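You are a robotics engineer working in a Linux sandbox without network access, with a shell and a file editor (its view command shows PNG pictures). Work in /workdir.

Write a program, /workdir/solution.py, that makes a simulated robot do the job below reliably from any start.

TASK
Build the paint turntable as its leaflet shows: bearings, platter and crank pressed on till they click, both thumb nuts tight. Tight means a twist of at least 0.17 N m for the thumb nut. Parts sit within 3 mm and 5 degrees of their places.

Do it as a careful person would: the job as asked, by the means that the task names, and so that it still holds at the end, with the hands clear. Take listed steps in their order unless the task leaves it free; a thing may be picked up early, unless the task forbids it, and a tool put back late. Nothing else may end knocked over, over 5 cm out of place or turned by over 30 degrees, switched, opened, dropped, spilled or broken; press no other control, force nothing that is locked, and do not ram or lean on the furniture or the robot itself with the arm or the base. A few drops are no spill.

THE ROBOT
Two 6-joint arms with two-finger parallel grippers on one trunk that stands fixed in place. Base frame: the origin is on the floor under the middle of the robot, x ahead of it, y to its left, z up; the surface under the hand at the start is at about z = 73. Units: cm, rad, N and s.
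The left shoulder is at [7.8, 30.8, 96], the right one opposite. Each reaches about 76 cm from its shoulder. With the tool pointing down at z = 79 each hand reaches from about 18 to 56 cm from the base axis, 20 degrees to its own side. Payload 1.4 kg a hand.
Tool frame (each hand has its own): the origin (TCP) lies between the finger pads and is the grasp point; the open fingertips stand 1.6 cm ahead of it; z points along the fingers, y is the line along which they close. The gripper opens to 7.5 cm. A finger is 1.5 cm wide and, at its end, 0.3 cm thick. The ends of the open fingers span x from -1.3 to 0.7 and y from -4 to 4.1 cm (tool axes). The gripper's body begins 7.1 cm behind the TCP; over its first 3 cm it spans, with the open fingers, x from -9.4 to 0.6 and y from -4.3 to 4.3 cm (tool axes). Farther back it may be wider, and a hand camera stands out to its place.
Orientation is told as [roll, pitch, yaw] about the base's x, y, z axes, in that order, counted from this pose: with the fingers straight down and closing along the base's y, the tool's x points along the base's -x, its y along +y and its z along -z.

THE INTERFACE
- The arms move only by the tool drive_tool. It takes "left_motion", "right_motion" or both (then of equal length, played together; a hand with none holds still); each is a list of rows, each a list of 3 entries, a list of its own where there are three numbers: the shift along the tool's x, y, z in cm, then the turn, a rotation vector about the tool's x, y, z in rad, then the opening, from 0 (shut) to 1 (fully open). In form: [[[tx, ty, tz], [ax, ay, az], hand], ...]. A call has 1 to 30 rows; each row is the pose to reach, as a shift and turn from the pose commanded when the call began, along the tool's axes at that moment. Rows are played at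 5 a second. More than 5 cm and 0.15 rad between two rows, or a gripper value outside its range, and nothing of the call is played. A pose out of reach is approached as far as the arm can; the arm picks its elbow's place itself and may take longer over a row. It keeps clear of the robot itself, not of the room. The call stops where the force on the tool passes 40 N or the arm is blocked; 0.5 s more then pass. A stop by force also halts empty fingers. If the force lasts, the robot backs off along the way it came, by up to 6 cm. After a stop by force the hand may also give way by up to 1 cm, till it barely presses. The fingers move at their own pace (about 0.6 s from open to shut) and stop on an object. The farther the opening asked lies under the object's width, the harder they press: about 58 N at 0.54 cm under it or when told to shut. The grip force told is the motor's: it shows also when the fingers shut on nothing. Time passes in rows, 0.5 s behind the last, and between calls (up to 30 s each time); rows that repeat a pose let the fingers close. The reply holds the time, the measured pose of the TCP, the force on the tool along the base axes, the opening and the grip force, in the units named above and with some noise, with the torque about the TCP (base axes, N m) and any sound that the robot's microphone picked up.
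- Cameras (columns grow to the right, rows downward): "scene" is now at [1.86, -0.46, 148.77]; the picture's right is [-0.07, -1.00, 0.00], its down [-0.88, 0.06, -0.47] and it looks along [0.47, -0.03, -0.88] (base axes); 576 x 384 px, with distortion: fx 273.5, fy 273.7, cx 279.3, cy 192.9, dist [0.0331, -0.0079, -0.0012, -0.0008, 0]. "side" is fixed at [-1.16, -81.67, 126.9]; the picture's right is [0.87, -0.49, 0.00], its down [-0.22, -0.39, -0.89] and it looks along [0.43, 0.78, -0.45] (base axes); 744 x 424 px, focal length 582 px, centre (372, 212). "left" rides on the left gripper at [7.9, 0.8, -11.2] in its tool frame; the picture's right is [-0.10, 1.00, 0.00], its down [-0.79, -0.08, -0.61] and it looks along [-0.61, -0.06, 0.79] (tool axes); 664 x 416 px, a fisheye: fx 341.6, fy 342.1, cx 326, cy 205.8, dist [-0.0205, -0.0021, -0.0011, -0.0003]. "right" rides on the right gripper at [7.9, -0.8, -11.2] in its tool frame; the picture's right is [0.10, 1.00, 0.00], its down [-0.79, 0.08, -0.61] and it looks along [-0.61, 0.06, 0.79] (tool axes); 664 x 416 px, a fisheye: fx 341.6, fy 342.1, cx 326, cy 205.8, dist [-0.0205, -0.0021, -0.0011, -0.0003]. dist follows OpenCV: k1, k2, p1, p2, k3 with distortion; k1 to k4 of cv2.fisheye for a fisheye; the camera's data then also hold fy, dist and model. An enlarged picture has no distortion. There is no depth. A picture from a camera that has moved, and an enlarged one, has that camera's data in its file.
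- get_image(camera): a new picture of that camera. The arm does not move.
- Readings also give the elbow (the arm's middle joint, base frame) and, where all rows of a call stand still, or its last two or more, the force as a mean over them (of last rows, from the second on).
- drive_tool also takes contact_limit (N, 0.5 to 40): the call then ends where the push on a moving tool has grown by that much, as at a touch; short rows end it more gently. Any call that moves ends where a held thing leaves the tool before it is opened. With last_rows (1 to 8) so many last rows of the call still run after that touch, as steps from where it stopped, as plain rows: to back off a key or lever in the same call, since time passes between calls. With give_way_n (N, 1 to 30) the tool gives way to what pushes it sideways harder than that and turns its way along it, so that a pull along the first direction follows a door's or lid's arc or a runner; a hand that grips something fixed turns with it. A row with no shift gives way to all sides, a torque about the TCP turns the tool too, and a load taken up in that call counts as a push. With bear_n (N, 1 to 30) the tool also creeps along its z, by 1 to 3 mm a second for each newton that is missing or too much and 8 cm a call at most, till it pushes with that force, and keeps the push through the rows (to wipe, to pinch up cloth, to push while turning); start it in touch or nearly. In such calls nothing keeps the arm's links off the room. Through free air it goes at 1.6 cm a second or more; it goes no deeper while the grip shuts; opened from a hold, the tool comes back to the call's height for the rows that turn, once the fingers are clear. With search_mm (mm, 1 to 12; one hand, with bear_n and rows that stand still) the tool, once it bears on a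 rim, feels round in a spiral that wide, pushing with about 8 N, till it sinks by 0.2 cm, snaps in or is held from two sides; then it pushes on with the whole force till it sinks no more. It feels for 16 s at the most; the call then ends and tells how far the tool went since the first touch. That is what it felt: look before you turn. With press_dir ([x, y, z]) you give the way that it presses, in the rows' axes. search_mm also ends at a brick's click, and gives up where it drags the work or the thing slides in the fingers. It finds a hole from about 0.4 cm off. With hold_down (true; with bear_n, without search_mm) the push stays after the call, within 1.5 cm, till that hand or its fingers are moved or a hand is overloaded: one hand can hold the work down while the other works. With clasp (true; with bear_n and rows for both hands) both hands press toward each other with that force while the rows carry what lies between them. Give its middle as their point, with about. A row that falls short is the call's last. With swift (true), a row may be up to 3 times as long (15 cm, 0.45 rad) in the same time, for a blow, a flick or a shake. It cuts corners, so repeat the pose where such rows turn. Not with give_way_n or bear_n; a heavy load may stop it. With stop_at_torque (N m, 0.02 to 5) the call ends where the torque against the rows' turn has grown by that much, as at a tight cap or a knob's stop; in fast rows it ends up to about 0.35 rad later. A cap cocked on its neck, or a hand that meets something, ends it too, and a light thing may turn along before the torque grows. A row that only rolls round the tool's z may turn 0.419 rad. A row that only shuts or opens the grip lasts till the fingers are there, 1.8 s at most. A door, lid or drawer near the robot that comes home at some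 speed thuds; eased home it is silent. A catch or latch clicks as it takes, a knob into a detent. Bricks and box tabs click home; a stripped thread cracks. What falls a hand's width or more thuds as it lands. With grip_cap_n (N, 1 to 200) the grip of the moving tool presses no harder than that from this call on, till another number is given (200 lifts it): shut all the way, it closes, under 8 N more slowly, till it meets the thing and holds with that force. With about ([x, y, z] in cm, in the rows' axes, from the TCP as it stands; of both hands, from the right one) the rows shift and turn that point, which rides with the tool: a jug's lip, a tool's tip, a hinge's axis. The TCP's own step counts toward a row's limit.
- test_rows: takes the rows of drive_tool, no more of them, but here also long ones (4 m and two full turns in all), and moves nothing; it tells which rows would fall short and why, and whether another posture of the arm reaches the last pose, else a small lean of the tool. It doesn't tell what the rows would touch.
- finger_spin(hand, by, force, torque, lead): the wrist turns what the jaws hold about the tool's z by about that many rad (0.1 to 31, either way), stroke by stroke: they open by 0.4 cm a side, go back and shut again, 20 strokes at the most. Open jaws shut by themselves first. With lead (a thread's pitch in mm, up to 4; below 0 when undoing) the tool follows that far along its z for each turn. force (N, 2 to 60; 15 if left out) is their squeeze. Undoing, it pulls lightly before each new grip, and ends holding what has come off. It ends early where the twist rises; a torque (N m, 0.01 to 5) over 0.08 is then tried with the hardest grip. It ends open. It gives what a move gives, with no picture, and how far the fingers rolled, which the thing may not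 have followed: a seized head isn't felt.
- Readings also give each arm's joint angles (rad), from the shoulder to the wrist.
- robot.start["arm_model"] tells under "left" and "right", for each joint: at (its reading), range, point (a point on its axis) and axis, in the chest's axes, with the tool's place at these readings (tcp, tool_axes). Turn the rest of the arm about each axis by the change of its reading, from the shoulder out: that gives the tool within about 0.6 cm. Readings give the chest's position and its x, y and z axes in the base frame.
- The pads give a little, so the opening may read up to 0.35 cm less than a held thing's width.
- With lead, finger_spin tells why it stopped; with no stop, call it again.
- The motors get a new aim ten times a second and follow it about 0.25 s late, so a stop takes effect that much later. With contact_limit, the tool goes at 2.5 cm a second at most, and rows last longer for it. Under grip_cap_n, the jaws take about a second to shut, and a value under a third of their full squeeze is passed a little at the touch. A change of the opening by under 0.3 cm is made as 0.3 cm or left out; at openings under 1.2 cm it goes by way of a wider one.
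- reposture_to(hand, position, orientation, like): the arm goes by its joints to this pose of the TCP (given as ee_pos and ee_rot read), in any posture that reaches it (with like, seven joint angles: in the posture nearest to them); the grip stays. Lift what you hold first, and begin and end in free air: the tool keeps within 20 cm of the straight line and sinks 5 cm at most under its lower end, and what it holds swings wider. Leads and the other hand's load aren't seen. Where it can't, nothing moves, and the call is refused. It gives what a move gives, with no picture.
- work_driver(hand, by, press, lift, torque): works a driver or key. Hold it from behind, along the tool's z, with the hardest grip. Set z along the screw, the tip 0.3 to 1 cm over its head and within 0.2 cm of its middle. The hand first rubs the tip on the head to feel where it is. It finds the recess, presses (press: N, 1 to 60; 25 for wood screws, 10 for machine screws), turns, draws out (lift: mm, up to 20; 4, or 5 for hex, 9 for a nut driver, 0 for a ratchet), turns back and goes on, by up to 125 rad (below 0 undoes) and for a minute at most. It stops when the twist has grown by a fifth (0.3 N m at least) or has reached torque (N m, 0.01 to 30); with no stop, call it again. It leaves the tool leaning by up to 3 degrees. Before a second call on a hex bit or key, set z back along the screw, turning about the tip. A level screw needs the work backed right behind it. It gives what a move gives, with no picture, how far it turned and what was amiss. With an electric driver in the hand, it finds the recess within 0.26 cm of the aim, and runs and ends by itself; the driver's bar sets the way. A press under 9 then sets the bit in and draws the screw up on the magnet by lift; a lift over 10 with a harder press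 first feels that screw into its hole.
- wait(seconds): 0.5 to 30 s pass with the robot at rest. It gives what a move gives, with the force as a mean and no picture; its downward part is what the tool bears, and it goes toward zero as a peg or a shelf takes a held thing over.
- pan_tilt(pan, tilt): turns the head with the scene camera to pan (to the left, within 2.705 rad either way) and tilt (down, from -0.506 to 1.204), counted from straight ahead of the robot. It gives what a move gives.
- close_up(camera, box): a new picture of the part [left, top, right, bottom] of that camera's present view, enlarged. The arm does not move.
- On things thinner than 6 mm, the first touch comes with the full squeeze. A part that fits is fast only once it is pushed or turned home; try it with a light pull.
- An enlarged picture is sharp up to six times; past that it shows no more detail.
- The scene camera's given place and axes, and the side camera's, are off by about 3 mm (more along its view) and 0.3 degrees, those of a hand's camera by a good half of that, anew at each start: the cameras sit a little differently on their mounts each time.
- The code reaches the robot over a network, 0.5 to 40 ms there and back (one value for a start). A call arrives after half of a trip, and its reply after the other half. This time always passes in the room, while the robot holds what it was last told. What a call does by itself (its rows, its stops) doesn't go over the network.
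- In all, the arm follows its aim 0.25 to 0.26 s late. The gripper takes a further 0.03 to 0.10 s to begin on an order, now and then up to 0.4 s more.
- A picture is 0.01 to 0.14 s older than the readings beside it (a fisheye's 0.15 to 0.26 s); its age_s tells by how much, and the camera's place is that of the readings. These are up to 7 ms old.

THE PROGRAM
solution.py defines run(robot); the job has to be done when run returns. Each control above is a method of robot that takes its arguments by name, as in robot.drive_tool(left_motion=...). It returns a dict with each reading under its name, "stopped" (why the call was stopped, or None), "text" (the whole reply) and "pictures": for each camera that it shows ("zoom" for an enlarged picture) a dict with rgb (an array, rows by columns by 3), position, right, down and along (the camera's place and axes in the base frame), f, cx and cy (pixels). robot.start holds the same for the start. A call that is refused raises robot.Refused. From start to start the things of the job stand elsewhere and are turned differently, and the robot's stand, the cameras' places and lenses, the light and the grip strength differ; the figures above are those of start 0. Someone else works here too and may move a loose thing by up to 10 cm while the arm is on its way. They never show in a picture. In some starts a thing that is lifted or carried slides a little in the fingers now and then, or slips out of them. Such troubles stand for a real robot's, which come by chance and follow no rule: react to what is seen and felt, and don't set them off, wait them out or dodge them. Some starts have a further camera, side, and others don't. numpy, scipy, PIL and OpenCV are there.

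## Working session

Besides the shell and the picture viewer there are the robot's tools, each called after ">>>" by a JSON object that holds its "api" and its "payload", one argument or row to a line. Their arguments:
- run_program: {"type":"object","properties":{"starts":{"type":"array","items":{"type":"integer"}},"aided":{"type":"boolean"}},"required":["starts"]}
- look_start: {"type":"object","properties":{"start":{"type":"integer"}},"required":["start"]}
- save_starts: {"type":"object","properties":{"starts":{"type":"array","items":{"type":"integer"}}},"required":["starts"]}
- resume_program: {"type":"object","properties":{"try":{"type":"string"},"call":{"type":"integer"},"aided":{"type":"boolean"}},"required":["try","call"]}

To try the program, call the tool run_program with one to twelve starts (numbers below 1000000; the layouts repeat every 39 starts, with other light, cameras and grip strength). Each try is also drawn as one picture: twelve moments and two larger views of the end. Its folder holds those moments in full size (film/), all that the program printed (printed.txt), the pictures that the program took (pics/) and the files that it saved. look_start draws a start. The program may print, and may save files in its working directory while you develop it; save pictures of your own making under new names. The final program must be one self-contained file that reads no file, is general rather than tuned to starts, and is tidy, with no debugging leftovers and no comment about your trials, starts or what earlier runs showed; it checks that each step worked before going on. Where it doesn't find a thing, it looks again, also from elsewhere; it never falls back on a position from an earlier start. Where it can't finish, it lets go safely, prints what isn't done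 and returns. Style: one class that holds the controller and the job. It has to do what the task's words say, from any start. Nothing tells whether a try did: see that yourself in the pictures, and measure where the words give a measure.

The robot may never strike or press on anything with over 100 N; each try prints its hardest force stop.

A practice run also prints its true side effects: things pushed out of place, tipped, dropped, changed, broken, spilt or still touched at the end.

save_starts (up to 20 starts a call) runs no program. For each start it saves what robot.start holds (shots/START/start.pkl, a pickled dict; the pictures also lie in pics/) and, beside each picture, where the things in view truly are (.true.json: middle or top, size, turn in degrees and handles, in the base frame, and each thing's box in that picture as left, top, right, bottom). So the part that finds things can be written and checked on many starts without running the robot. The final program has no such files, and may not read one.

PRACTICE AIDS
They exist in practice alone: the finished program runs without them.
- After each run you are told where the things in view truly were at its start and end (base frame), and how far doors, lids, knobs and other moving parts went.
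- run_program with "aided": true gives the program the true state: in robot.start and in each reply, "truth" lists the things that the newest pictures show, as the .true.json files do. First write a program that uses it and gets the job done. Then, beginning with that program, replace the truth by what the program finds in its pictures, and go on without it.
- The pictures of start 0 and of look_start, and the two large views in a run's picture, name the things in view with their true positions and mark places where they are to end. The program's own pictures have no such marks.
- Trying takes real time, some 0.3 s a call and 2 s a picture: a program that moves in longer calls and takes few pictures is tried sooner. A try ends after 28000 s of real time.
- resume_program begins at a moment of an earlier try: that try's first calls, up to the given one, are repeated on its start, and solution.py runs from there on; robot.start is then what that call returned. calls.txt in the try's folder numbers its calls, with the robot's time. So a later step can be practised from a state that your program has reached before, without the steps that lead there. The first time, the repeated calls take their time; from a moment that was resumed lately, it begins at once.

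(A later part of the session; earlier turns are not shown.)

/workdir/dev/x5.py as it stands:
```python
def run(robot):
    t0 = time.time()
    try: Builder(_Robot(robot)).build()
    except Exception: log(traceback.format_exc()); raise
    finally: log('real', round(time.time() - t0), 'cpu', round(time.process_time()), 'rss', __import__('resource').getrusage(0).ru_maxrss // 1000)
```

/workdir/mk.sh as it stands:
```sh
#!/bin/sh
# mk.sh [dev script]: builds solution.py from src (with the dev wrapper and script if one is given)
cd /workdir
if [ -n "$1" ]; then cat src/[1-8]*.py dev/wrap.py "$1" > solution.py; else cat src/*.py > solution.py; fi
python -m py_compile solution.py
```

```bash
cd /workdir && cat src/70_fitting.py; grep -E '^ *93[0-9]|^93[0-9]' runs/043_start51/calls.txt | cut -c1-700; ./lg.sh runs/043_start51 zzzz 955 1020 | cut -c1-200
```

```text
    def sink(self, arm, base, step, height, turn=None):
        """Takes the held part to a height on its seat's axis, and to a heading if one is given."""
        if turn is None:
            turn = 0 if step.kind is COVER else heading(inv(base) @ self.tool_of(arm) @ arm.grip)
        self.glide(arm, base @ pose((step.seat[0, 3], 0, height)) @ spin(turn) @ inv(arm.grip), 3, free=False)

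    def wiggle(self, arm):
        """Circles the wrist ever wider while the held part bears on a rim, till it drops."""
        top, centre = self.tool_of(arm)[2, 3], arm.aim
        circle = np.array([[0, 0, 0, np.cos(turn), np.sin(turn), 0] for turn in np.arange(10) * np.pi / 4])
        for radius in (1.4, 2.0, 2.7, 3.4, 4.2):
            self.play(arm, [*(centre + circle * radius * DEG), centre])
            if self.tool_of(arm)[2, 3] < top - 0.2:
                return

    def twist_in(self, arm, base, step, local):
        """Turns a socket to and fro, as far as the hand has room, while it bears on its hexagon, till it drops."""
        turns, mouth = heading(local) + 12 * DEG * np.arange(-4, 5), base @ pose((step.seat[0, 3], 0, step.entry - 0.5))
        tools = np.array([mouth @ spin(turn) @ inv(arm.grip) for turn in turns])
        costs, angles = rate(arm, tools, arm.width, self.obstacles())
        free = (costs < CROWDED) & (np.abs(angles - arm.read).max(1) < 1.2)
        for k in (5, 6, 7, 8, 4, 3, 2, 1, 0):
            if free[min(k, 4):max(k, 4) + 1].all():
                self.sink(arm, base, step, step.entry - 0.9, turns[k])
                if (inv(base) @ self.tool_of(arm) @ arm.grip)[2, 3] < step.entry - 0.6:
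                    return

    def enter(self, arm, step):
        """Starts the held part on its seat. Returns the base's pose."""
        keyed = step.kind in KEYED
        started = step.entry - (0.5 if keyed else 0.25 if step.kind in (SLEEVE, NUT) else 0.35)
        for attempt in range(3 + 2 * keyed):
            if keyed or not attempt:
                self.carry_to(arm, step)
            if step.kind in GEARS[1:]:
                self.come_beside(arm, step)
            base, local = self.line_up(arm, step)
            self.lower(arm, max(local[2, 3] - step.entry + 0.1, 0), 1.0)
            for stalled in (False, True):
                if stalled and keyed:
                    self.twist_in(arm, base, step, local)
                elif stalled:
                    self.wiggle(arm)
                self.sink(arm, base, step, step.entry - 0.75 - 0.15 * keyed)
                base, local = self.observe(arm, base)
                beside = norm((local - step.seat)[:2, 3]) > 0.7
                if self.clicked or local[2, 3] < started and not beside:
                    return base
                if beside:
                    break
            self.rise(arm, max(1.2 + keyed, step.entry + 0.9 - local[2, 3]), 4)
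        raise Setback(f'the {step.kind.name} does not go on')

    def push(self, arm, point, force):
        """Presses down through a point of the tool for a moment, and eases off again within the same call."""
        light, firm = (self.pushing(arm, apply(self.tool_of(arm), point), each) for each in (2, force))
        rows = self.paced(arm, [firm], 15)
        self.play(arm, rows + [firm] * 2 + list(np.linspace(firm, light, len(rows) + 1)[1:]) + [light])

    def push_home(self, arm, point, forces):
        """Presses harder and harder until all clicks that are due have come."""
        for force in forces:
            if self.owed > 0 or not self.clicked:
                self.push(arm, point, force)
        self.relax(arm)

    def leave(self, arm, step):
        """Lets go of the held part on its seat."""
        kind, part = step.kind, arm.held
        self.let_go(arm)
        turn = 0 if kind is COVER else heading(inv(self.base.place) @ part.place)
        step.part, part.seat = part, lifted(step.seat, 0.55 * (kind is NUT)) @ spin(turn)
        self.set_base(self.base.place)

    def place(self, arm, step):
        """Puts the held part on its seat, and checks it there unless it has clicked."""
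        if step.kind is BEARING:
            self.carry_to(arm, step)
            self.lower(arm, self.line_up(arm, step)[1][2, 3] + 0.2, 1)
        else:
            base = self.enter(arm, step)
            if step.kind in KEYED:
                self.push_home(arm, arm.grip[:3, 3], (14, 21, 28))
            elif step.kind is not NUT:
                self.sink(arm, base, step, step.seat[2, 3] - 0.1)
        self.leave(arm, step)
        self.rise(arm, 3.2 if step.kind is CRANK else 2.5)
        if not self.clicked:
            self.inspect(arm, step)

    def see_seat(self, arm, step):
        """Measures a part that was put in place. Returns the base's pose, and the part's pose on it if it is seen."""
        kind, part = step.kind, step.part
        view = self.look(arm, apply(part.place, kind.middle), 12 if kind is COVER else 7.5)
        base = self.see_base(arm, view, self.base.place, 0.8, [0.3, 0.3, 0.2, 0.01, 0.01, 0.03], part)
        turns = (0, kind.period / 3, -kind.period / 3) if kind in GEARS else (0, 0.3, -0.3) if kind is CRANK else (0,)
        match = fit(view, [base @ part.seat @ spin(turn) for turn in turns], kind.patches, 0.5,
                    [0.03, 0.03, 0.4, 0.03, 0.03, 0.1 if len(turns) > 1 else 0.01], self.own_fingers(arm))
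        return base, inv(base) @ match.place if match.score > (0.17 if kind is COVER else 0.25) else None

    def inspect(self, arm, step):
        """Checks that a part sits at its place, and returns the base's pose."""
        step.doubted = True
        base, local = self.see_seat(arm, step)
        if sits(step, local):
            height, turn = (local - step.seat)[2, 3] * (step.kind is NUT), heading(local) * (step.kind is not COVER)
            step.part.seat = lifted(step.seat, height) @ spin(turn)
        elif step.turns < THREADED:
            raise Setback(f'the {step.kind.name} does not sit at its place')
        step.doubted = False
        return base

    def second_opinion(self, step):
        """Looks from above at a part that failed its check, and takes it for loose if it fails again."""
        part = step.part
        for arm in sorted(self.arms, key=lambda arm: norm(arm.points[0] - part.place[:3, 3])):
            if step.doubted and self.view_from_above(arm, part.place[:3, 3]):
                base, local = self.see_seat(arm, step)
                step.doubted = False
                if not sits(step, local) and step.turns < THREADED:
                    step.part, step.turns, part.seat = None, 0.0, None
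                    if local is None:
                        self.survey()
                    else:
                        part.place = base @ local

    def reach_over(self, part, top):
        """Brings the hand that suits best over a fitted part, with the fingertips toward this height on it."""
        holds = np.array([tool_pose((0, 0, top + 0.6), turn, tilt) @ pose((0, 0, -1.6))
                          for tilt in TILTS[2:] for turn in np.arange(24) * 15 * DEG])
        tools, obstacles, options = part.place @ holds, self.obstacles(), []
        for arm in self.arms:
            costs, angles = rate(arm, tools, 1.6, obstacles)
            costs += (np.arccos(-tools[:, 2, 2]) / 0.3) ** 2 + 1.5 * norm(angles - arm.read, axis=1)
            options.append((costs.min(), arm, tools[costs.argmin()], angles[costs.argmin()]))
        cost, arm, tool, angles = min(options, key=lambda option: option[0])
        if np.isinf(cost):
            raise Setback(f'the {part.kind.name} is out of reach')
        self.hover(arm, tool, 0.8, angles, 1.6)
        return arm, tool

    def press(self, step):
        """Presses a part that lies on its seat till it clicks, with a fingertip on either side of its middle."""
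        part = step.part
        top = part.kind.pieces[0][:, 2].max() + 0.1
        arm, tool = self.reach_over(part, top)
        tip = np.array([np.clip(0.04 - 12 * tool[2, 0], -0.52, 0.6), 0, 1.6])
        for _ in range(3):
            point = apply(self.inspect(arm, step) @ part.seat, [0, 0, top])
            arc = self.speeds_of(arm, point)[:3, 1]
            self.glide(arm, pose(point + 0.35 * arc / arc[2] - apply(tool, tip)) @ tool, 4)
            self.nudge(arm, tip, point, tolerance=0.06)
            self.lower(arm, (apply(self.tool_of(arm), tip) - point)[2] + 0.05, 3)
            self.push_home(arm, tip, (14, 21, 27, 32))
            self.rise(arm, 1.4)
            if self.clicked:
                return
        raise Setback(f'the {part.kind.name} does not click')
930 1422.2 s drive_tool
931 1423.2 s wait
932 1423.3 s close_up
933 1425.3 s drive_tool
934 1426.9 s drive_tool
935 1428.5 s drive_tool
936 1429.9 s drive_tool
937 1431.9 s drive_tool
938 1432.9 s wait
939 1433.7 s reposture_to
[963 1471.0] close_in(right, [44.33 -12.5 73.76], 0.50)
[965 1473.3] =close_in w 6.24 F [0.2, 0.8, -1.2] d(mm) [0.65 -0.35 1. ]
[969 1477.4] place(right, crank)
[969 1477.4] enter(right, crank)
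[969 1477.4] carry_to(right, crank)
[972 1481.6] observe(right, True) w 4.39 F [1.7, -0.6, 0.0] part [4.36 -0.14 5.98] lean 1.2 hd 59.5
[976 1485.8] observe(right, False) w 4.39 F [0.6, 1.6, -1.0] part [3.66 0.16 4.49] lean 0.7 hd 59.3
[982 1491.0] observe(right, False) w 4.39 F [1.3, 1.8, -0.1] part [3.64 0.16 4.49] lean 0.7 hd 59.3
[985 1493.3] observe(right, False) w 4.39 F [1.6, 1.7, -1.9] part [3.79 0.22 4.52] lean 0.4 hd 59.3
[986 1495.3] lower(right, 0.52, 1.00) tcp [37.34 -15.06 80.55] w 4.39 F [-3.5, -1.8, 1.3] part [3.94 -0.08 3.97] lean 1.1 hd 59.4
[987 1496.8] sink(right, crank, 3.20) w 4.39 F [4.5, 3.3, 8.4] part [3.77 -0.03 3.86] lean 0.3 hd 59.4
[989 1497.9] observe(right) w 4.39 F [4.7, 1.9, 8.3] part [3.9 0. 3.95] lean 0.2 hd 59.1
[989 1497.9] twist_in(right, [35.8 -10.54 74.41], crank, [3.9 0. 3.95])
[990 1500.2] sink(right, crank, 3.20, 1.24) w 4.39 F [4.8, 2.0, 4.9] part [3.9 0.04 3.98] lean 0.3 hd 70.8
[991 1501.8] sink(right, crank, 3.20, 1.45) w 4.39 F [1.9, 1.6, 0.3] part [3.87 -0. 3.55] lean 0.4 hd 82.9
[992 1503.5] sink(right, crank, 3.20, 1.66) w 4.39 F [4.1, 2.0, -0.4] part [3.82 0.14 3.32] lean 0.3 hd 94.7
[993 1505.1] sink(right, crank, 3.20) w 4.39 F [-1.4, -0.5, 2.1] part [3.88 0.07 3.22] lean 0.3 hd 94.9
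[995 1506.1] observe(right) w 4.39 F [-1.1, -1.8, 2.0] part [3.89 0.08 3.18] lean 0.4 hd 94.7
[995 1506.1] push_home(right, [14,21,28])
[996 1508.4] push(right, 14) w 4.39 F [2.2, 0.2, 4.3] part [3.88 0.12 3.17] lean 0.4 hd 94.6
[997 1510.8] > drive_tool None heard: snap
[997 1510.8] push(right, 21) w 4.39 F [-3.5, -1.6, 2.0] part [3.91 0.04 3.06] lean 0.5 hd 94.5
[998 1511.7] leave(right, crank)
[1002 1517.0] CHECKPOINT 1002
[1003 1523.0] PRINT The turntable is built.
[1003 1523.0] real 2431 cpu 92 rss 263
```

```bash
cd /workdir && (timeout 500 python dev/t20.py 21 10 0 & timeout 500 python dev/t20.py 3 4 2; wait) 2>&1 | cut -c1-250; ./mk.sh dev/x5.py; awk 'length>120' src/*.py | wc -l
```

```text
3: beR2 beL10 be- blR3 yeR1 grR6 slL5 slL11 coR2 thR2/r6n21t8 thR3/r5n21t0 plR2 cr[r6 w4.5 l15]R2 7s
21: beR3 beR2 beL5 blR3 yeR1 gr[l10 w3.2 l40]R2 slR3 slR1 coR2 thR4/l7n21t16 thR1/r5n21t0 plL3 cr[r6 w4.5 l11]R1 9s
4: beR3 beL7 be- blR2 yeR2 grR5 slL3 slR1 coR3 thR3/l10n17t24 thR3/r6n21t8 plL4 cr[r17 w1.6 l90][r6 w4.5 l16]R2 21s
10: beR2 beR2 beR3 blR8 yeR2 grR1 slR1 slR3 coR2 thR1/r5n21t8 thR2/r5n21t0 plR4 cr[r19 w3.0 l90][r6 w4.5 l16]R3 20s
2: beL3 beR3 beL4 blR7 yeL7 grL4 slL3 slR1 coR4 thL4/l9n17t24 thR2/r5n21t8 plL7 cr[r6 w4.5 l16]R2 7s
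0: beR2 beR5 be- blR2 yeR81[r6 w4.4 l9]R1 grR1 slR2 slR2 coR2 thR1/r5n21t0 thR2/r5n21t0 plL3 cr[r17 w1.6 l90][l6 w4.5 l12]R2 19s
0
```

>>> {"api": "run_program", "payload": {
  "starts": [86,87,89,92,94,61,63,64,66,106,68,88]
}}

```text
start 86: the program ran to its end; ended at 1444 s after 972 calls; force stops 0; side effects: none; picture: runs/044_start86/film.png
truly, at the start (base frame, cm): turntable base middle [44.0, -19.1, 75.8], turned -91.0 degrees; blue gear middle [47.0, -42.7, 75.3], turned 73.0 degrees; yellow gear middle [52.6, -9.2, 74.7], turned 135.0 degrees; green gear middle [61.8, -16.8, 75.3], turned -121.0 degrees; spacer sleeve middle [64.0, -5.8, 74.0], turned -72.0 degrees; spacer sleeve middle [26.4, -26.0, 74.0], turned 36.0 degrees; clear cover middle [32.0, -19.3, 74.6], turned -90.0 degrees; ball bearing middle [38.2, -0.3, 73.4], turned -52.0 degrees; ball bearing middle [36.8, -18.2, 73.4], turned -13.0 degrees; ball bearing middle [32.3, -1.0, 73.4], turned -5.0 degrees; thumb nut middle [33.8, -37.7, 73.7], turned -101.0 degrees; thumb nut middle [56.8, -38.2, 73.7], turned -13.0 degrees; white platter middle [50.3, -0.1, 74.0], turned -29.0 degrees; red crank middle [39.7, -34.7, 73.9], turned -58.0 degrees; blue pipe middle [36.5, -48.5, 78.1], turned 90.0 degrees; white pipe middle [41.5, -48.5, 78.1], turned 90.0 degrees
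truly, at the end (base frame, cm): turntable base middle [43.7, -19.0, 75.8], turned -93.0 degrees; blue gear middle [43.9, -14.7, 76.5], turned 9.0 degrees; yellow gear middle [43.6, -19.4, 75.8], turned 107.0 degrees; green gear middle [43.5, -22.8, 76.5], turned -130.0 degrees; spacer sleeve middle [43.2, -28.4, 75.6], turned -163.0 degrees; spacer sleeve middle [44.2, -9.6, 75.6], turned 80.0 degrees; clear cover middle [43.7, -19.0, 77.0], turned -93.0 degrees; ball bearing middle [43.5, -22.8, 74.5], turned -124.0 degrees; ball bearing middle [43.7, -19.4, 74.5], turned -16.0 degrees; ball bearing middle [43.9, -14.7, 74.5], turned -95.0 degrees; thumb nut middle [44.2, -9.5, 78.1], turned -177.0 degrees; thumb nut middle [43.2, -28.4, 78.1], turned -138.0 degrees; white platter middle [43.9, -14.7, 78.7], turned -49.0 degrees; red crank middle [44.8, -23.0, 79.1], turned -10.0 degrees; blue valve middle [33.2, -65.6, 76.2], turned -145.0 degrees; stop cap middle [34.5, -59.0, 74.5], turned 90.0 degrees
[355] Setback: the sleeve is not where it was.
[972] The turntable is built.

start 87: the program ran to its end; ended at 1468 s after 1017 calls; force stops 0; side effects: none; picture: runs/044_start87/film.png
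truly, at the start (base frame, cm): turntable base middle [40.9, -15.3, 75.8], turned -81.0 degrees; blue gear middle [46.7, -33.6, 75.3], turned 145.0 degrees; yellow gear middle [59.8, -35.7, 74.7], turned 176.0 degrees; green gear middle [39.6, 1.7, 75.3], turned 16.0 degrees; spacer sleeve middle [26.4, -14.2, 74.0], turned -15.0 degrees; spacer sleeve middle [27.0, 7.5, 74.0], turned -20.0 degrees; clear cover middle [32.0, -14.3, 74.6], turned -90.0 degrees; ball bearing middle [35.6, 9.2, 73.4], turned 162.0 degrees; ball bearing middle [40.7, 7.2, 73.4], turned -79.0 degrees; ball bearing middle [32.4, 0.4, 73.4], turned -44.0 degrees; thumb nut middle [54.2, -33.0, 73.7], turned 64.0 degrees; thumb nut middle [53.5, -0.7, 73.7], turned 113.0 degrees; white platter middle [61.0, -0.4, 74.0], turned 114.0 degrees; red crank middle [30.3, -37.6, 73.9], turned 68.0 degrees; blue pipe middle [36.5, -43.5, 78.1], turned 90.0 degrees; white pipe middle [41.5, -43.5, 78.1], turned 90.0 degrees
truly, at the end (base frame, cm): turntable base middle [40.7, -15.3, 75.8], turned -82.0 degrees; blue gear middle [40.1, -11.1, 76.5], turned 152.0 degrees; yellow gear middle [40.7, -15.7, 75.8], turned -178.0 degrees; green gear middle [41.2, -19.1, 76.5], turned 72.0 degrees; spacer sleeve middle [39.3, -5.9, 75.6], turned -72.0 degrees; spacer sleeve middle [42.1, -24.7, 75.6], turned -81.0 degrees; clear cover middle [40.7, -15.4, 77.0], turned -82.0 degrees; ball bearing middle [40.7, -15.7, 74.5], turned 151.0 degrees; ball bearing middle [41.2, -19.1, 74.5], turned 89.0 degrees; ball bearing middle [40.1, -11.1, 74.5], turned -138.0 degrees; thumb nut middle [39.3, -5.9, 78.1], turned -22.0 degrees; thumb nut middle [42.0, -24.7, 78.1], turned -51.0 degrees; white platter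 middle [40.1, -11.1, 78.7], turned 157.0 degrees; red crank middle [41.5, -17.9, 79.1], turned 78.0 degrees; blue valve middle [33.2, -60.6, 76.2], turned -145.0 degrees; stop cap middle [34.5, -54.0, 74.5], turned 90.0 degrees
[138] Setback: the bearing is not where it was.
[1017] The turntable is built.

start 89: the program ran to its end; ended at 1447 s after 981 calls; force stops 0; side effects: none; picture: runs/044_start89/film.png
truly, at the start (base frame, cm): turntable base middle [37.8, -18.9, 75.8], turned -90.0 degrees; blue gear middle [52.0, -19.0, 76.0], turned -90.0 degrees; yellow gear middle [45.4, -4.7, 74.7], turned 174.0 degrees; green gear middle [43.0, -39.7, 75.3], turned 73.0 degrees; spacer sleeve middle [59.8, 3.0, 74.0], turned -106.0 degrees; spacer sleeve middle [47.9, 1.2, 74.0], turned 118.0 degrees; clear cover middle [27.0, -19.2, 74.6], turned -90.0 degrees; ball bearing middle [22.7, -10.3, 73.4], turned 159.0 degrees; ball bearing middle [45.9, -7.8, 73.4], turned 96.0 degrees; ball bearing middle [31.6, -18.1, 73.4], turned 172.0 degrees; thumb nut middle [44.7, -31.5, 73.7], turned -77.0 degrees; thumb nut middle [45.9, -26.1, 73.7], turned 106.0 degrees; white platter middle [28.9, -2.7, 74.0], turned 102.0 degrees; red crank middle [53.7, -40.6, 73.9], turned -127.0 degrees; blue pipe middle [31.5, -48.5, 78.1], turned 90.0 degrees; white pipe middle [36.5, -48.5, 78.1], turned 90.0 degrees
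truly, at the end (base frame, cm): turntable base middle [37.7, -18.9, 75.8], turned -90.0 degrees; blue gear middle [37.7, -14.6, 76.5], turned -8.0 degrees; yellow gear middle [37.7, -19.3, 75.8], turned -116.0 degrees; green gear middle [37.8, -22.7, 76.5], turned 91.0 degrees; spacer sleeve middle [37.8, -28.3, 75.6], turned -143.0 degrees; spacer sleeve middle [37.7, -9.4, 75.6], turned -160.0 degrees; clear cover middle [37.7, -18.9, 77.0], turned -90.0 degrees; ball bearing middle [37.7, -22.7, 74.5], turned 28.0 degrees; ball bearing middle [37.7, -19.2, 74.5], turned 168.0 degrees; ball bearing middle [37.7, -14.6, 74.5], turned 172.0 degrees; thumb nut middle [37.7, -9.4, 78.1], turned -161.0 degrees; thumb nut middle [37.7, -28.3, 78.1], turned 6.0 degrees; white platter middle [37.7, -14.6, 78.7], turned -6.0 degrees; red crank middle [38.9, -23.4, 79.1], turned -29.0 degrees; blue valve middle [28.2, -65.6, 76.2], turned -145.0 degrees; blue pipe middle [31.5, -48.5, 78.1], turned 90.0 degrees
[981] The turntable is built.

start 92: the program ran to its end; ended at 1732 s after 1177 calls; force stops 0; side effects: none; picture: runs/044_start92/film.png
truly, at the start (base frame, cm): turntable base middle [45.1, -21.2, 75.8], turned -104.0 degrees; blue gear middle [62.4, -23.7, 75.3], turned 97.0 degrees; yellow gear middle [61.2, -5.3, 74.6], turned -144.0 degrees; green gear middle [45.4, 3.5, 75.3], turned -162.0 degrees; spacer sleeve middle [40.1, -1.4, 74.0], turned 66.0 degrees; spacer sleeve middle [63.1, -11.0, 74.0], turned 53.0 degrees; clear cover middle [32.1, -14.5, 74.6], turned -90.0 degrees; ball bearing middle [34.8, -29.4, 73.4], turned -14.0 degrees; ball bearing middle [36.7, 6.8, 73.4], turned -138.0 degrees; ball bearing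 middle [30.0, 0.7, 73.4], turned -178.0 degrees; thumb nut middle [59.5, -35.2, 73.7], turned 84.0 degrees; thumb nut middle [31.1, -36.2, 73.7], turned -67.0 degrees; white platter middle [53.1, 8.8, 74.0], turned -78.0 degrees; red crank middle [43.6, -38.8, 73.9], turned 142.0 degrees; blue pipe middle [36.5, -43.5, 78.1], turned 90.0 degrees; white pipe middle [41.5, -43.5, 78.1], turned 90.0 degrees
truly, at the end (base frame, cm): turntable base middle [44.8, -21.2, 75.8], turned -103.0 degrees; blue gear middle [45.7, -17.0, 76.5], turned 8.0 degrees; yellow gear middle [44.7, -21.5, 75.8], turned 31.0 degrees; green gear middle [43.9, -24.9, 76.5], turned -126.0 degrees; spacer sleeve middle [46.8, -12.0, 75.6], turned 101.0 degrees; spacer sleeve middle [42.8, -30.4, 75.6], turned 55.0 degrees; clear cover middle [44.8, -21.2, 77.0], turned -103.0 degrees; ball bearing middle [45.7, -17.0, 74.5], turned -67.0 degrees; ball bearing middle [43.9, -24.9, 74.5], turned -127.0 degrees; ball bearing middle [44.7, -21.5, 74.5], turned 139.0 degrees; thumb nut middle [42.7, -30.4, 78.1], turned -50.0 degrees; thumb nut middle [46.8, -11.9, 78.1], turned -150.0 degrees; white platter middle [45.7, -17.0, 78.7], turned -108.0 degrees; red crank middle [43.4, -23.7, 79.1], turned 113.0 degrees; blue valve middle [33.2, -60.6, 76.2], turned -145.0 degrees; stop cap middle [34.5, -54.0, 74.5], turned 90.0 degrees
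[222] Setback: the blue gear is not where it was.
[246] Setback: the fingers miss the blue gear.
[1177] The turntable is built.

start 94: the program ran to its end; ended at 2347 s after 1702 calls; force stops 0; side effects: none; picture: runs/044_start94/film.png
truly, at the start (base frame, cm): turntable base middle [47.8, 0.5, 75.8], turned -90.0 degrees; blue gear middle [34.8, 24.3, 75.4], turned 102.0 degrees; yellow gear middle [47.6, 21.7, 74.7], turned 153.0 degrees; green gear middle [66.3, -5.0, 75.3], turned -136.0 degrees; spacer sleeve middle [53.5, -14.6, 74.0], turned -87.0 degrees; spacer sleeve middle [42.7, 15.1, 74.0], turned 54.0 degrees; clear cover middle [37.0, 0.8, 74.6], turned -90.0 degrees; ball bearing middle [54.4, 20.8, 73.4], turned -56.0 degrees; ball bearing middle [34.8, 24.3, 73.4], turned 116.0 degrees; ball bearing middle [56.4, 9.9, 73.4], turned -175.0 degrees; thumb nut middle [67.1, -11.3, 73.7], turned 1.0 degrees; thumb nut middle [62.0, -16.0, 73.7], turned -76.0 degrees; white platter middle [61.1, 22.5, 74.0], turned 86.0 degrees; red crank middle [42.2, -15.7, 73.9], turned -142.0 degrees; blue valve middle [38.2, -45.6, 76.2], turned -145.0 degrees; orange valve middle [38.1, -52.8, 76.2], turned -110.0 degrees
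truly, at the end (base frame, cm): turntable base middle [47.6, 0.4, 75.8], turned -91.0 degrees; blue gear middle [47.7, 4.7, 76.5], turned -135.0 degrees; yellow gear middle [47.6, 0.0, 75.8], turned -63.0 degrees; green gear middle [47.5, -3.4, 76.5], turned -145.0 degrees; spacer sleeve middle [47.4, -9.0, 75.6], turned -54.0 degrees; spacer sleeve middle [47.8, 9.8, 75.6], turned 92.0 degrees; clear cover middle [47.5, 0.4, 77.0], turned -91.0 degrees; ball bearing middle [47.7, 4.7, 74.5], turned -55.0 degrees; ball bearing middle [47.5, -3.4, 74.5], turned 126.0 degrees; ball bearing middle [47.6, 0.0, 74.5], turned -166.0 degrees; thumb nut middle [47.4, -9.0, 78.1], turned -22.0 degrees; thumb nut middle [47.8, 9.9, 78.1], turned -101.0 degrees; white platter middle [47.7, 4.7, 78.7], turned 45.0 degrees; red crank middle [47.3, -2.0, 79.1], turned 95.0 degrees; orange valve middle [38.1, -52.8, 76.2], turned -110.0 degrees; blue valve middle [38.2, -45.6, 76.2], turned -145.0 degrees
[1209] Setback: the crank does not go on.
[1440] Setback: the crank does not go on.
[1643] Setback: the crank does not go on.
[1702] The turntable is built.

start 61: the program ran to its end; ended at 1735 s after 1155 calls; force stops 0; side effects: none; picture: runs/044_start61/film.png
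truly, at the start (base frame, cm): turntable base middle [42.2, -10.6, 75.8], turned 88.0 degrees; blue gear middle [52.0, 1.0, 76.0], turned -90.0 degrees; yellow gear middle [55.6, -24.9, 74.7], turned -154.0 degrees; green gear middle [40.3, 18.0, 75.3], turned 152.0 degrees; spacer sleeve middle [29.9, 28.8, 74.0], turned -149.0 degrees; spacer sleeve middle [32.6, -3.6, 74.0], turned -106.0 degrees; clear cover middle [27.2, 1.1, 74.6], turned -88.0 degrees; ball bearing middle [29.2, 16.6, 73.4], turned -68.0 degrees; ball bearing middle [24.3, 25.7, 73.4], turned 100.0 degrees; ball bearing middle [36.4, 23.5, 73.4], turned -114.0 degrees; thumb nut middle [48.5, -16.2, 73.7], turned 180.0 degrees; thumb nut middle [31.2, -12.7, 73.7], turned 0.0 degrees; white platter middle [50.7, 18.7, 74.0], turned -164.0 degrees; red crank middle [54.5, -9.7, 73.9], turned -121.0 degrees; blue valve middle [28.2, -45.6, 76.2], turned -145.0 degrees; orange valve middle [28.1, -52.8, 76.2], turned -110.0 degrees
truly, at the end (base frame, cm): turntable base middle [41.9, -10.4, 75.8], turned 88.0 degrees; blue gear middle [41.7, -14.7, 76.5], turned -123.0 degrees; yellow gear middle [41.9, -10.0, 75.8], turned -154.0 degrees; green gear middle [42.0, -6.6, 76.5], turned 141.0 degrees; spacer sleeve middle [42.3, -0.9, 75.6], turned 33.0 degrees; spacer sleeve middle [41.5, -19.8, 75.6], turned -178.0 degrees; clear cover middle [41.9, -10.4, 77.0], turned 88.0 degrees; ball bearing middle [41.7, -14.6, 74.5], turned -139.0 degrees; ball bearing middle [42.0, -6.6, 74.5], turned 158.0 degrees; ball bearing middle [41.9, -10.0, 74.5], turned -90.0 degrees; thumb nut middle [41.5, -19.8, 78.1], turned -147.0 degrees; thumb nut middle [42.3, -0.9, 78.1], turned -94.0 degrees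; white platter middle [41.7, -14.7, 78.7], turned 174.0 degrees; red crank middle [41.0, -5.7, 79.1], turned 141.0 degrees; orange valve middle [28.1, -52.8, 76.2], turned -110.0 degrees; blue valve middle [28.2, -45.6, 76.2], turned -145.0 degrees
[489] Setback: the right arm stopped: stopped in row 6 (right hand): the held thing left the tool; the commanded pose is now the measured one.
[968] Setback: the crank is not where it was.
[987] Setback: something is in the fingers' way.
[1155] The turntable is built.

start 63: the program ran to its end; ended at 1404 s after 959 calls; force stops 0; side effects: none; picture: runs/044_start63/film.png
truly, at the start (base frame, cm): turntable base middle [48.5, -14.3, 75.8], turned -90.0 degrees; blue gear middle [62.0, -14.0, 76.0], turned -90.0 degrees; yellow gear middle [57.8, -23.2, 74.7], turned -66.0 degrees; green gear middle [65.4, -30.1, 75.3], turned 6.0 degrees; spacer sleeve middle [33.7, 6.5, 74.0], turned -148.0 degrees; spacer sleeve middle [67.6, -10.5, 74.0], turned 42.0 degrees; clear cover middle [37.0, -14.3, 74.6], turned -90.0 degrees; ball bearing middle [56.1, -8.0, 73.4], turned 14.0 degrees; ball bearing middle [68.0, -5.8, 73.4], turned -58.0 degrees; ball bearing middle [55.1, -16.5, 73.4], turned -69.0 degrees; thumb nut middle [32.9, -33.1, 73.7], turned -86.0 degrees; thumb nut middle [42.1, -20.5, 73.7], turned 32.0 degrees; white platter middle [51.0, 5.0, 74.0], turned 70.0 degrees; red crank middle [47.3, -32.2, 73.9], turned -109.0 degrees; blue pipe middle [41.5, -43.5, 78.1], turned 90.0 degrees; white pipe middle [46.5, -43.5, 78.1], turned 90.0 degrees
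truly, at the end (base frame, cm): turntable base middle [48.4, -14.3, 75.8], turned -89.0 degrees; blue gear middle [48.3, -10.0, 76.5], turned -102.0 degrees; yellow gear middle [48.4, -14.7, 75.8], turned -29.0 degrees; green gear middle [48.4, -18.1, 76.5], turned 21.0 degrees; spacer sleeve middle [48.2, -4.9, 75.6], turned -63.0 degrees; spacer sleeve middle [48.5, -23.8, 75.6], turned 23.0 degrees; clear cover middle [48.3, -14.3, 77.0], turned -89.0 degrees; ball bearing middle [48.4, -14.7, 74.5], turned 4.0 degrees; ball bearing middle [48.4, -18.1, 74.5], turned -98.0 degrees; ball bearing middle [48.3, -10.1, 74.5], turned -98.0 degrees; thumb nut middle [48.2, -4.9, 78.1], turned -7.0 degrees; thumb nut middle [48.5, -23.8, 78.1], turned 5.0 degrees; white platter middle [48.3, -10.0, 78.7], turned 71.0 degrees; red crank middle [49.6, -17.6, 79.1], turned 23.0 degrees; blue valve middle [38.2, -60.6, 76.2], turned -145.0 degrees; stop cap middle [39.5, -54.0, 74.5], turned 90.0 degrees
[959] The turntable is built.

start 64: the program ran to its end; ended at 1558 s after 1060 calls; force stops 0; side effects: none; picture: runs/044_start64/film.png
truly, at the start (base frame, cm): turntable base middle [40.3, -9.6, 75.8], turned -79.0 degrees; blue gear middle [57.0, -9.0, 76.0], turned -90.0 degrees; yellow gear middle [52.6, 0.3, 74.7], turned 30.0 degrees; green gear middle [31.3, -31.4, 75.3], turned 168.0 degrees; spacer sleeve middle [40.6, 4.6, 74.0], turned -75.0 degrees; spacer sleeve middle [59.0, 10.9, 74.0], turned -5.0 degrees; clear cover middle [32.0, -9.3, 74.6], turned -90.0 degrees; ball bearing middle [50.3, -5.8, 73.4], turned -158.0 degrees; ball bearing middle [29.9, 6.1, 73.4], turned 149.0 degrees; ball bearing middle [37.2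, 13.4, 73.4], turned 65.0 degrees; thumb nut middle [46.0, -27.3, 73.7], turned -169.0 degrees; thumb nut middle [26.8, -7.2, 73.7], turned 153.0 degrees; white platter middle [48.5, 15.4, 74.0], turned 134.0 degrees; red crank middle [43.2, -33.3, 73.9], turned -180.0 degrees; blue pipe middle [36.5, -38.5, 78.1], turned 90.0 degrees; white pipe middle [41.5, -38.5, 78.1], turned 90.0 degrees
truly, at the end (base frame, cm): turntable base middle [40.3, -9.6, 75.8], turned -81.0 degrees; blue gear middle [39.6, -5.4, 76.5], turned -88.0 degrees; yellow gear middle [40.4, -10.0, 75.8], turned 31.0 degrees; green gear middle [40.9, -13.3, 76.5], turned 155.0 degrees; spacer sleeve middle [38.9, -0.2, 75.6], turned -101.0 degrees; spacer sleeve middle [41.7, -18.8, 75.6], turned -26.0 degrees; clear cover middle [40.3, -9.6, 77.0], turned -81.0 degrees; ball bearing middle [40.3, -9.9, 74.5], turned -123.0 degrees; ball bearing middle [39.6, -5.4, 74.5], turned 59.0 degrees; ball bearing middle [40.9, -13.3, 74.5], turned -7.0 degrees; thumb nut middle [38.8, -0.2, 78.1], turned 125.0 degrees; thumb nut middle [41.8, -18.9, 78.1], turned 149.0 degrees; white platter middle [39.6, -5.4, 78.7], turned -88.0 degrees; red crank middle [40.8, -12.1, 79.1], turned 93.0 degrees; blue valve middle [33.2, -55.6, 76.2], turned -145.0 degrees; orange valve middle [33.0, -62.8, 76.2], turned -110.0 degrees
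[900] Setback: the platter does not go on.
[1060] The turntable is built.

start 66: the program ran to its end; ended at 1333 s after 892 calls; force stops 0; side effects: none; picture: runs/044_start66/film.png
truly, at the start (base frame, cm): turntable base middle [38.6, -8.2, 75.8], turned -89.0 degrees; blue gear middle [55.3, -24.2, 75.3], turned -44.0 degrees; yellow gear middle [47.8, 2.9, 74.7], turned -80.0 degrees; green gear middle [45.9, -15.3, 75.3], turned 97.0 degrees; spacer sleeve middle [34.9, 15.8, 74.0], turned -36.0 degrees; spacer sleeve middle [43.3, -27.0, 74.0], turned -139.0 degrees; clear cover middle [27.0, -9.3, 74.6], turned -90.0 degrees; ball bearing middle [40.4, 8.7, 73.4], turned 23.0 degrees; ball bearing middle [28.9, 5.4, 73.4], turned 105.0 degrees; ball bearing middle [58.0, -16.7, 73.4], turned 108.0 degrees; thumb nut middle [31.3, -32.2, 73.7], turned -41.0 degrees; thumb nut middle [31.7, -8.5, 73.7], turned 159.0 degrees; white platter middle [53.7, 12.0, 74.0], turned -148.0 degrees; red crank middle [49.1, -32.6, 73.9], turned 148.0 degrees; blue valve middle [28.2, -55.6, 76.2], turned -145.0 degrees; blue pipe middle [31.5, -38.5, 78.1], turned 90.0 degrees
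truly, at the end (base frame, cm): turntable base middle [38.6, -8.2, 75.8], turned -89.0 degrees; blue gear middle [38.6, -4.0, 76.5], turned -141.0 degrees; yellow gear middle [38.6, -8.6, 75.8], turned -65.0 degrees; green gear middle [38.6, -12.0, 76.5], turned 71.0 degrees; spacer sleeve middle [38.7, -17.7, 75.6], turned -85.0 degrees; spacer sleeve middle [38.4, 1.2, 75.6], turned -102.0 degrees; clear cover middle [38.6, -8.3, 77.0], turned -89.0 degrees; ball bearing middle [38.6, -8.6, 74.5], turned -17.0 degrees; ball bearing middle [38.5, -4.0, 74.5], turned 7.0 degrees; ball bearing middle [38.6, -12.0, 74.5], turned 130.0 degrees; thumb nut middle [38.5, 1.2, 78.1], turned -103.0 degrees; thumb nut middle [38.7, -17.6, 78.1], turned 142.0 degrees; white platter middle [38.6, -4.0, 78.7], turned 162.0 degrees; red crank middle [39.1, -10.8, 79.1], turned 71.0 degrees; blue valve middle [28.2, -55.6, 76.2], turned -145.0 degrees; orange valve middle [28.0, -62.8, 76.2], turned -110.0 degrees
[89] Setback: the bearing is not where it was.
[892] The turntable is built.

start 106: the program ran to its end; ended at 1426 s after 958 calls; force stops 0; side effects: none; picture: runs/044_start106/film.png
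truly, at the start (base frame, cm): turntable base middle [38.5, -9.3, 75.8], turned -90.0 degrees; blue gear middle [50.1, 9.2, 75.3], turned 155.0 degrees; yellow gear middle [40.6, 12.2, 74.7], turned 26.0 degrees; green gear middle [38.6, -33.9, 75.3], turned -140.0 degrees; spacer sleeve middle [30.3, 15.5, 74.0], turned 124.0 degrees; spacer sleeve middle [22.5, -3.3, 74.0], turned 41.0 degrees; clear cover middle [27.0, -9.3, 74.6], turned -90.0 degrees; ball bearing middle [45.4, -1.2, 73.4], turned 160.0 degrees; ball bearing middle [31.7, -20.2, 73.4], turned 168.0 degrees; ball bearing middle [31.1, 8.7, 73.4], turned -122.0 degrees; thumb nut middle [32.8, -28.2, 73.7], turned -85.0 degrees; thumb nut middle [52.8, -29.2, 73.7], turned 110.0 degrees; white platter middle [24.1, 8.3, 74.0], turned 165.0 degrees; red crank middle [56.6, -7.2, 73.9], turned 63.0 degrees; blue pipe middle [31.5, -38.5, 78.1], turned 90.0 degrees; white pipe middle [36.5, -38.5, 78.1], turned 90.0 degrees
truly, at the end (base frame, cm): turntable base middle [38.1, -9.3, 75.8], turned -92.0 degrees; blue gear middle [38.3, -5.0, 76.5], turned 99.0 degrees; yellow gear middle [38.1, -9.7, 75.8], turned -170.0 degrees; green gear middle [38.0, -13.1, 76.5], turned 140.0 degrees; spacer sleeve middle [38.4, 0.2, 75.6], turned 172.0 degrees; spacer sleeve middle [37.8, -18.7, 75.6], turned -48.0 degrees; clear cover middle [38.1, -9.2, 77.0], turned -92.0 degrees; ball bearing middle [38.0, -13.1, 74.5], turned -172.0 degrees; ball bearing middle [38.3, -5.0, 74.5], turned 147.0 degrees; ball bearing middle [38.1, -9.7, 74.5], turned -155.0 degrees; thumb nut middle [38.4, 0.2, 78.1], turned -168.0 degrees; thumb nut middle [37.8, -18.7, 78.1], turned 2.0 degrees; white platter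 middle [38.3, -5.0, 78.7], turned 103.0 degrees; red crank middle [39.1, -13.8, 79.1], turned -33.0 degrees; blue valve middle [28.2, -55.6, 76.2], turned -145.0 degrees; orange valve middle [28.0, -62.8, 76.2], turned -110.0 degrees
[958] The turntable is built.

start 68: the program ran to its end; ended at 1460 s after 992 calls; force stops 0; side effects: none; picture: runs/044_start68/film.png
truly, at the start (base frame, cm): turntable base middle [35.2, -16.2, 75.8], turned -89.0 degrees; blue gear middle [52.0, -19.0, 76.0], turned -90.0 degrees; yellow gear middle [57.6, 1.7, 74.7], turned 160.0 degrees; green gear middle [41.7, -32.2, 75.3], turned -169.0 degrees; spacer sleeve middle [45.9, -23.0, 74.0], turned 164.0 degrees; spacer sleeve middle [27.5, -1.4, 74.0], turned 69.0 degrees; clear cover middle [27.0, -19.3, 74.6], turned -90.0 degrees; ball bearing middle [22.2, -30.1, 73.4], turned -4.0 degrees; ball bearing middle [42.9, -9.7, 73.4], turned -66.0 degrees; ball bearing middle [35.8, 0.9, 73.4], turned -8.0 degrees; thumb nut middle [31.5, -38.6, 73.7], turned 9.0 degrees; thumb nut middle [56.8, -34.9, 73.7], turned 66.0 degrees; white platter middle [48.4, -0.8, 74.0], turned -174.0 degrees; red crank middle [48.5, -44.6, 73.9], turned 25.0 degrees; blue pipe middle [31.5, -48.5, 78.1], turned 90.0 degrees; white pipe middle [36.5, -48.5, 78.1], turned 90.0 degrees
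truly, at the end (base frame, cm): turntable base middle [35.2, -16.3, 75.8], turned -90.0 degrees; blue gear middle [35.2, -12.0, 76.5], turned 0.0 degrees; yellow gear middle [35.2, -16.7, 75.8], turned 161.0 degrees; green gear middle [35.3, -20.1, 76.5], turned -150.0 degrees; spacer sleeve middle [35.2, -25.7, 75.6], turned -140.0 degrees; spacer sleeve middle [35.1, -6.9, 75.6], turned 29.0 degrees; clear cover middle [35.2, -16.3, 77.0], turned -90.0 degrees; ball bearing middle [35.2, -20.1, 74.5], turned 58.0 degrees; ball bearing middle [35.2, -12.0, 74.5], turned -135.0 degrees; ball bearing middle [35.2, -16.7, 74.5], turned -19.0 degrees; thumb nut middle [35.1, -6.8, 78.1], turned -51.0 degrees; thumb nut middle [35.2, -25.7, 78.1], turned -44.0 degrees; white platter middle [35.2, -12.0, 78.7], turned -179.0 degrees; red crank middle [36.4, -20.8, 79.1], turned -30.0 degrees; blue valve middle [28.2, -65.6, 76.2], turned -145.0 degrees; stop cap middle [29.5, -59.0, 74.5], turned 90.0 degrees
[416] Setback: the right arm stopped: stopped in row 6 (right hand): the held thing left the tool; the commanded pose is now the measured one.
[992] The turntable is built.

start 88: the program ran to its end; ended at 1400 s after 955 calls; force stops 0; side effects: none; picture: runs/044_start88/film.png
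truly, at the start (base frame, cm): turntable base middle [46.6, -27.0, 75.8], turned 104.0 degrees; blue gear middle [66.5, -29.0, 75.4], turned 3.0 degrees; yellow gear middle [58.3, -31.1, 74.7], turned -81.0 degrees; green gear middle [32.7, -35.2, 75.3], turned 119.0 degrees; spacer sleeve middle [44.1, -4.2, 74.0], turned -3.0 degrees; spacer sleeve middle [54.8, -4.8, 74.0], turned 156.0 degrees; clear cover middle [37.0, -19.3, 74.6], turned -90.0 degrees; ball bearing middle [38.4, -0.2, 73.4], turned -67.0 degrees; ball bearing middle [54.1, -10.4, 73.4], turned 24.0 degrees; ball bearing middle [33.7, -4.3, 73.4], turned -167.0 degrees; thumb nut middle [46.2, -8.4, 73.7], turned -151.0 degrees; thumb nut middle [36.4, -42.1, 73.7], turned 71.0 degrees; white platter middle [53.0, 4.1, 74.0], turned 95.0 degrees; red crank middle [66.4, -43.9, 73.9], turned 144.0 degrees; blue pipe middle [41.5, -48.5, 78.1], turned 90.0 degrees; white pipe middle [46.5, -48.5, 78.1], turned 90.0 degrees
truly, at the end (base frame, cm): turntable base middle [47.0, -26.9, 75.8], turned 100.0 degrees; blue gear middle [47.8, -31.1, 76.5], turned 23.0 degrees; yellow gear middle [46.9, -26.5, 75.8], turned 50.0 degrees; green gear middle [46.4, -23.1, 76.5], turned 130.0 degrees; spacer sleeve middle [48.7, -36.2, 75.6], turned -134.0 degrees; spacer sleeve middle [45.4, -17.6, 75.6], turned -149.0 degrees; clear cover middle [47.1, -26.8, 77.0], turned 100.0 degrees; ball bearing middle [47.8, -31.1, 74.5], turned -135.0 degrees; ball bearing middle [46.3, -23.1, 74.5], turned -15.0 degrees; ball bearing middle [46.9, -26.5, 74.5], turned -157.0 degrees; thumb nut middle [48.7, -36.2, 78.1], turned -90.0 degrees; thumb nut middle [45.3, -17.6, 78.1], turned 41.0 degrees; white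 platter middle [47.8, -31.1, 78.7], turned 18.0 degrees; red crank middle [47.2, -24.1, 79.1], turned -50.0 degrees; blue valve middle [38.2, -65.6, 76.2], turned -145.0 degrees; stop cap middle [39.5, -59.0, 74.5], turned 90.0 degrees
[51] Setback: the bearing is not where it was.
[955] The turntable is built.
```

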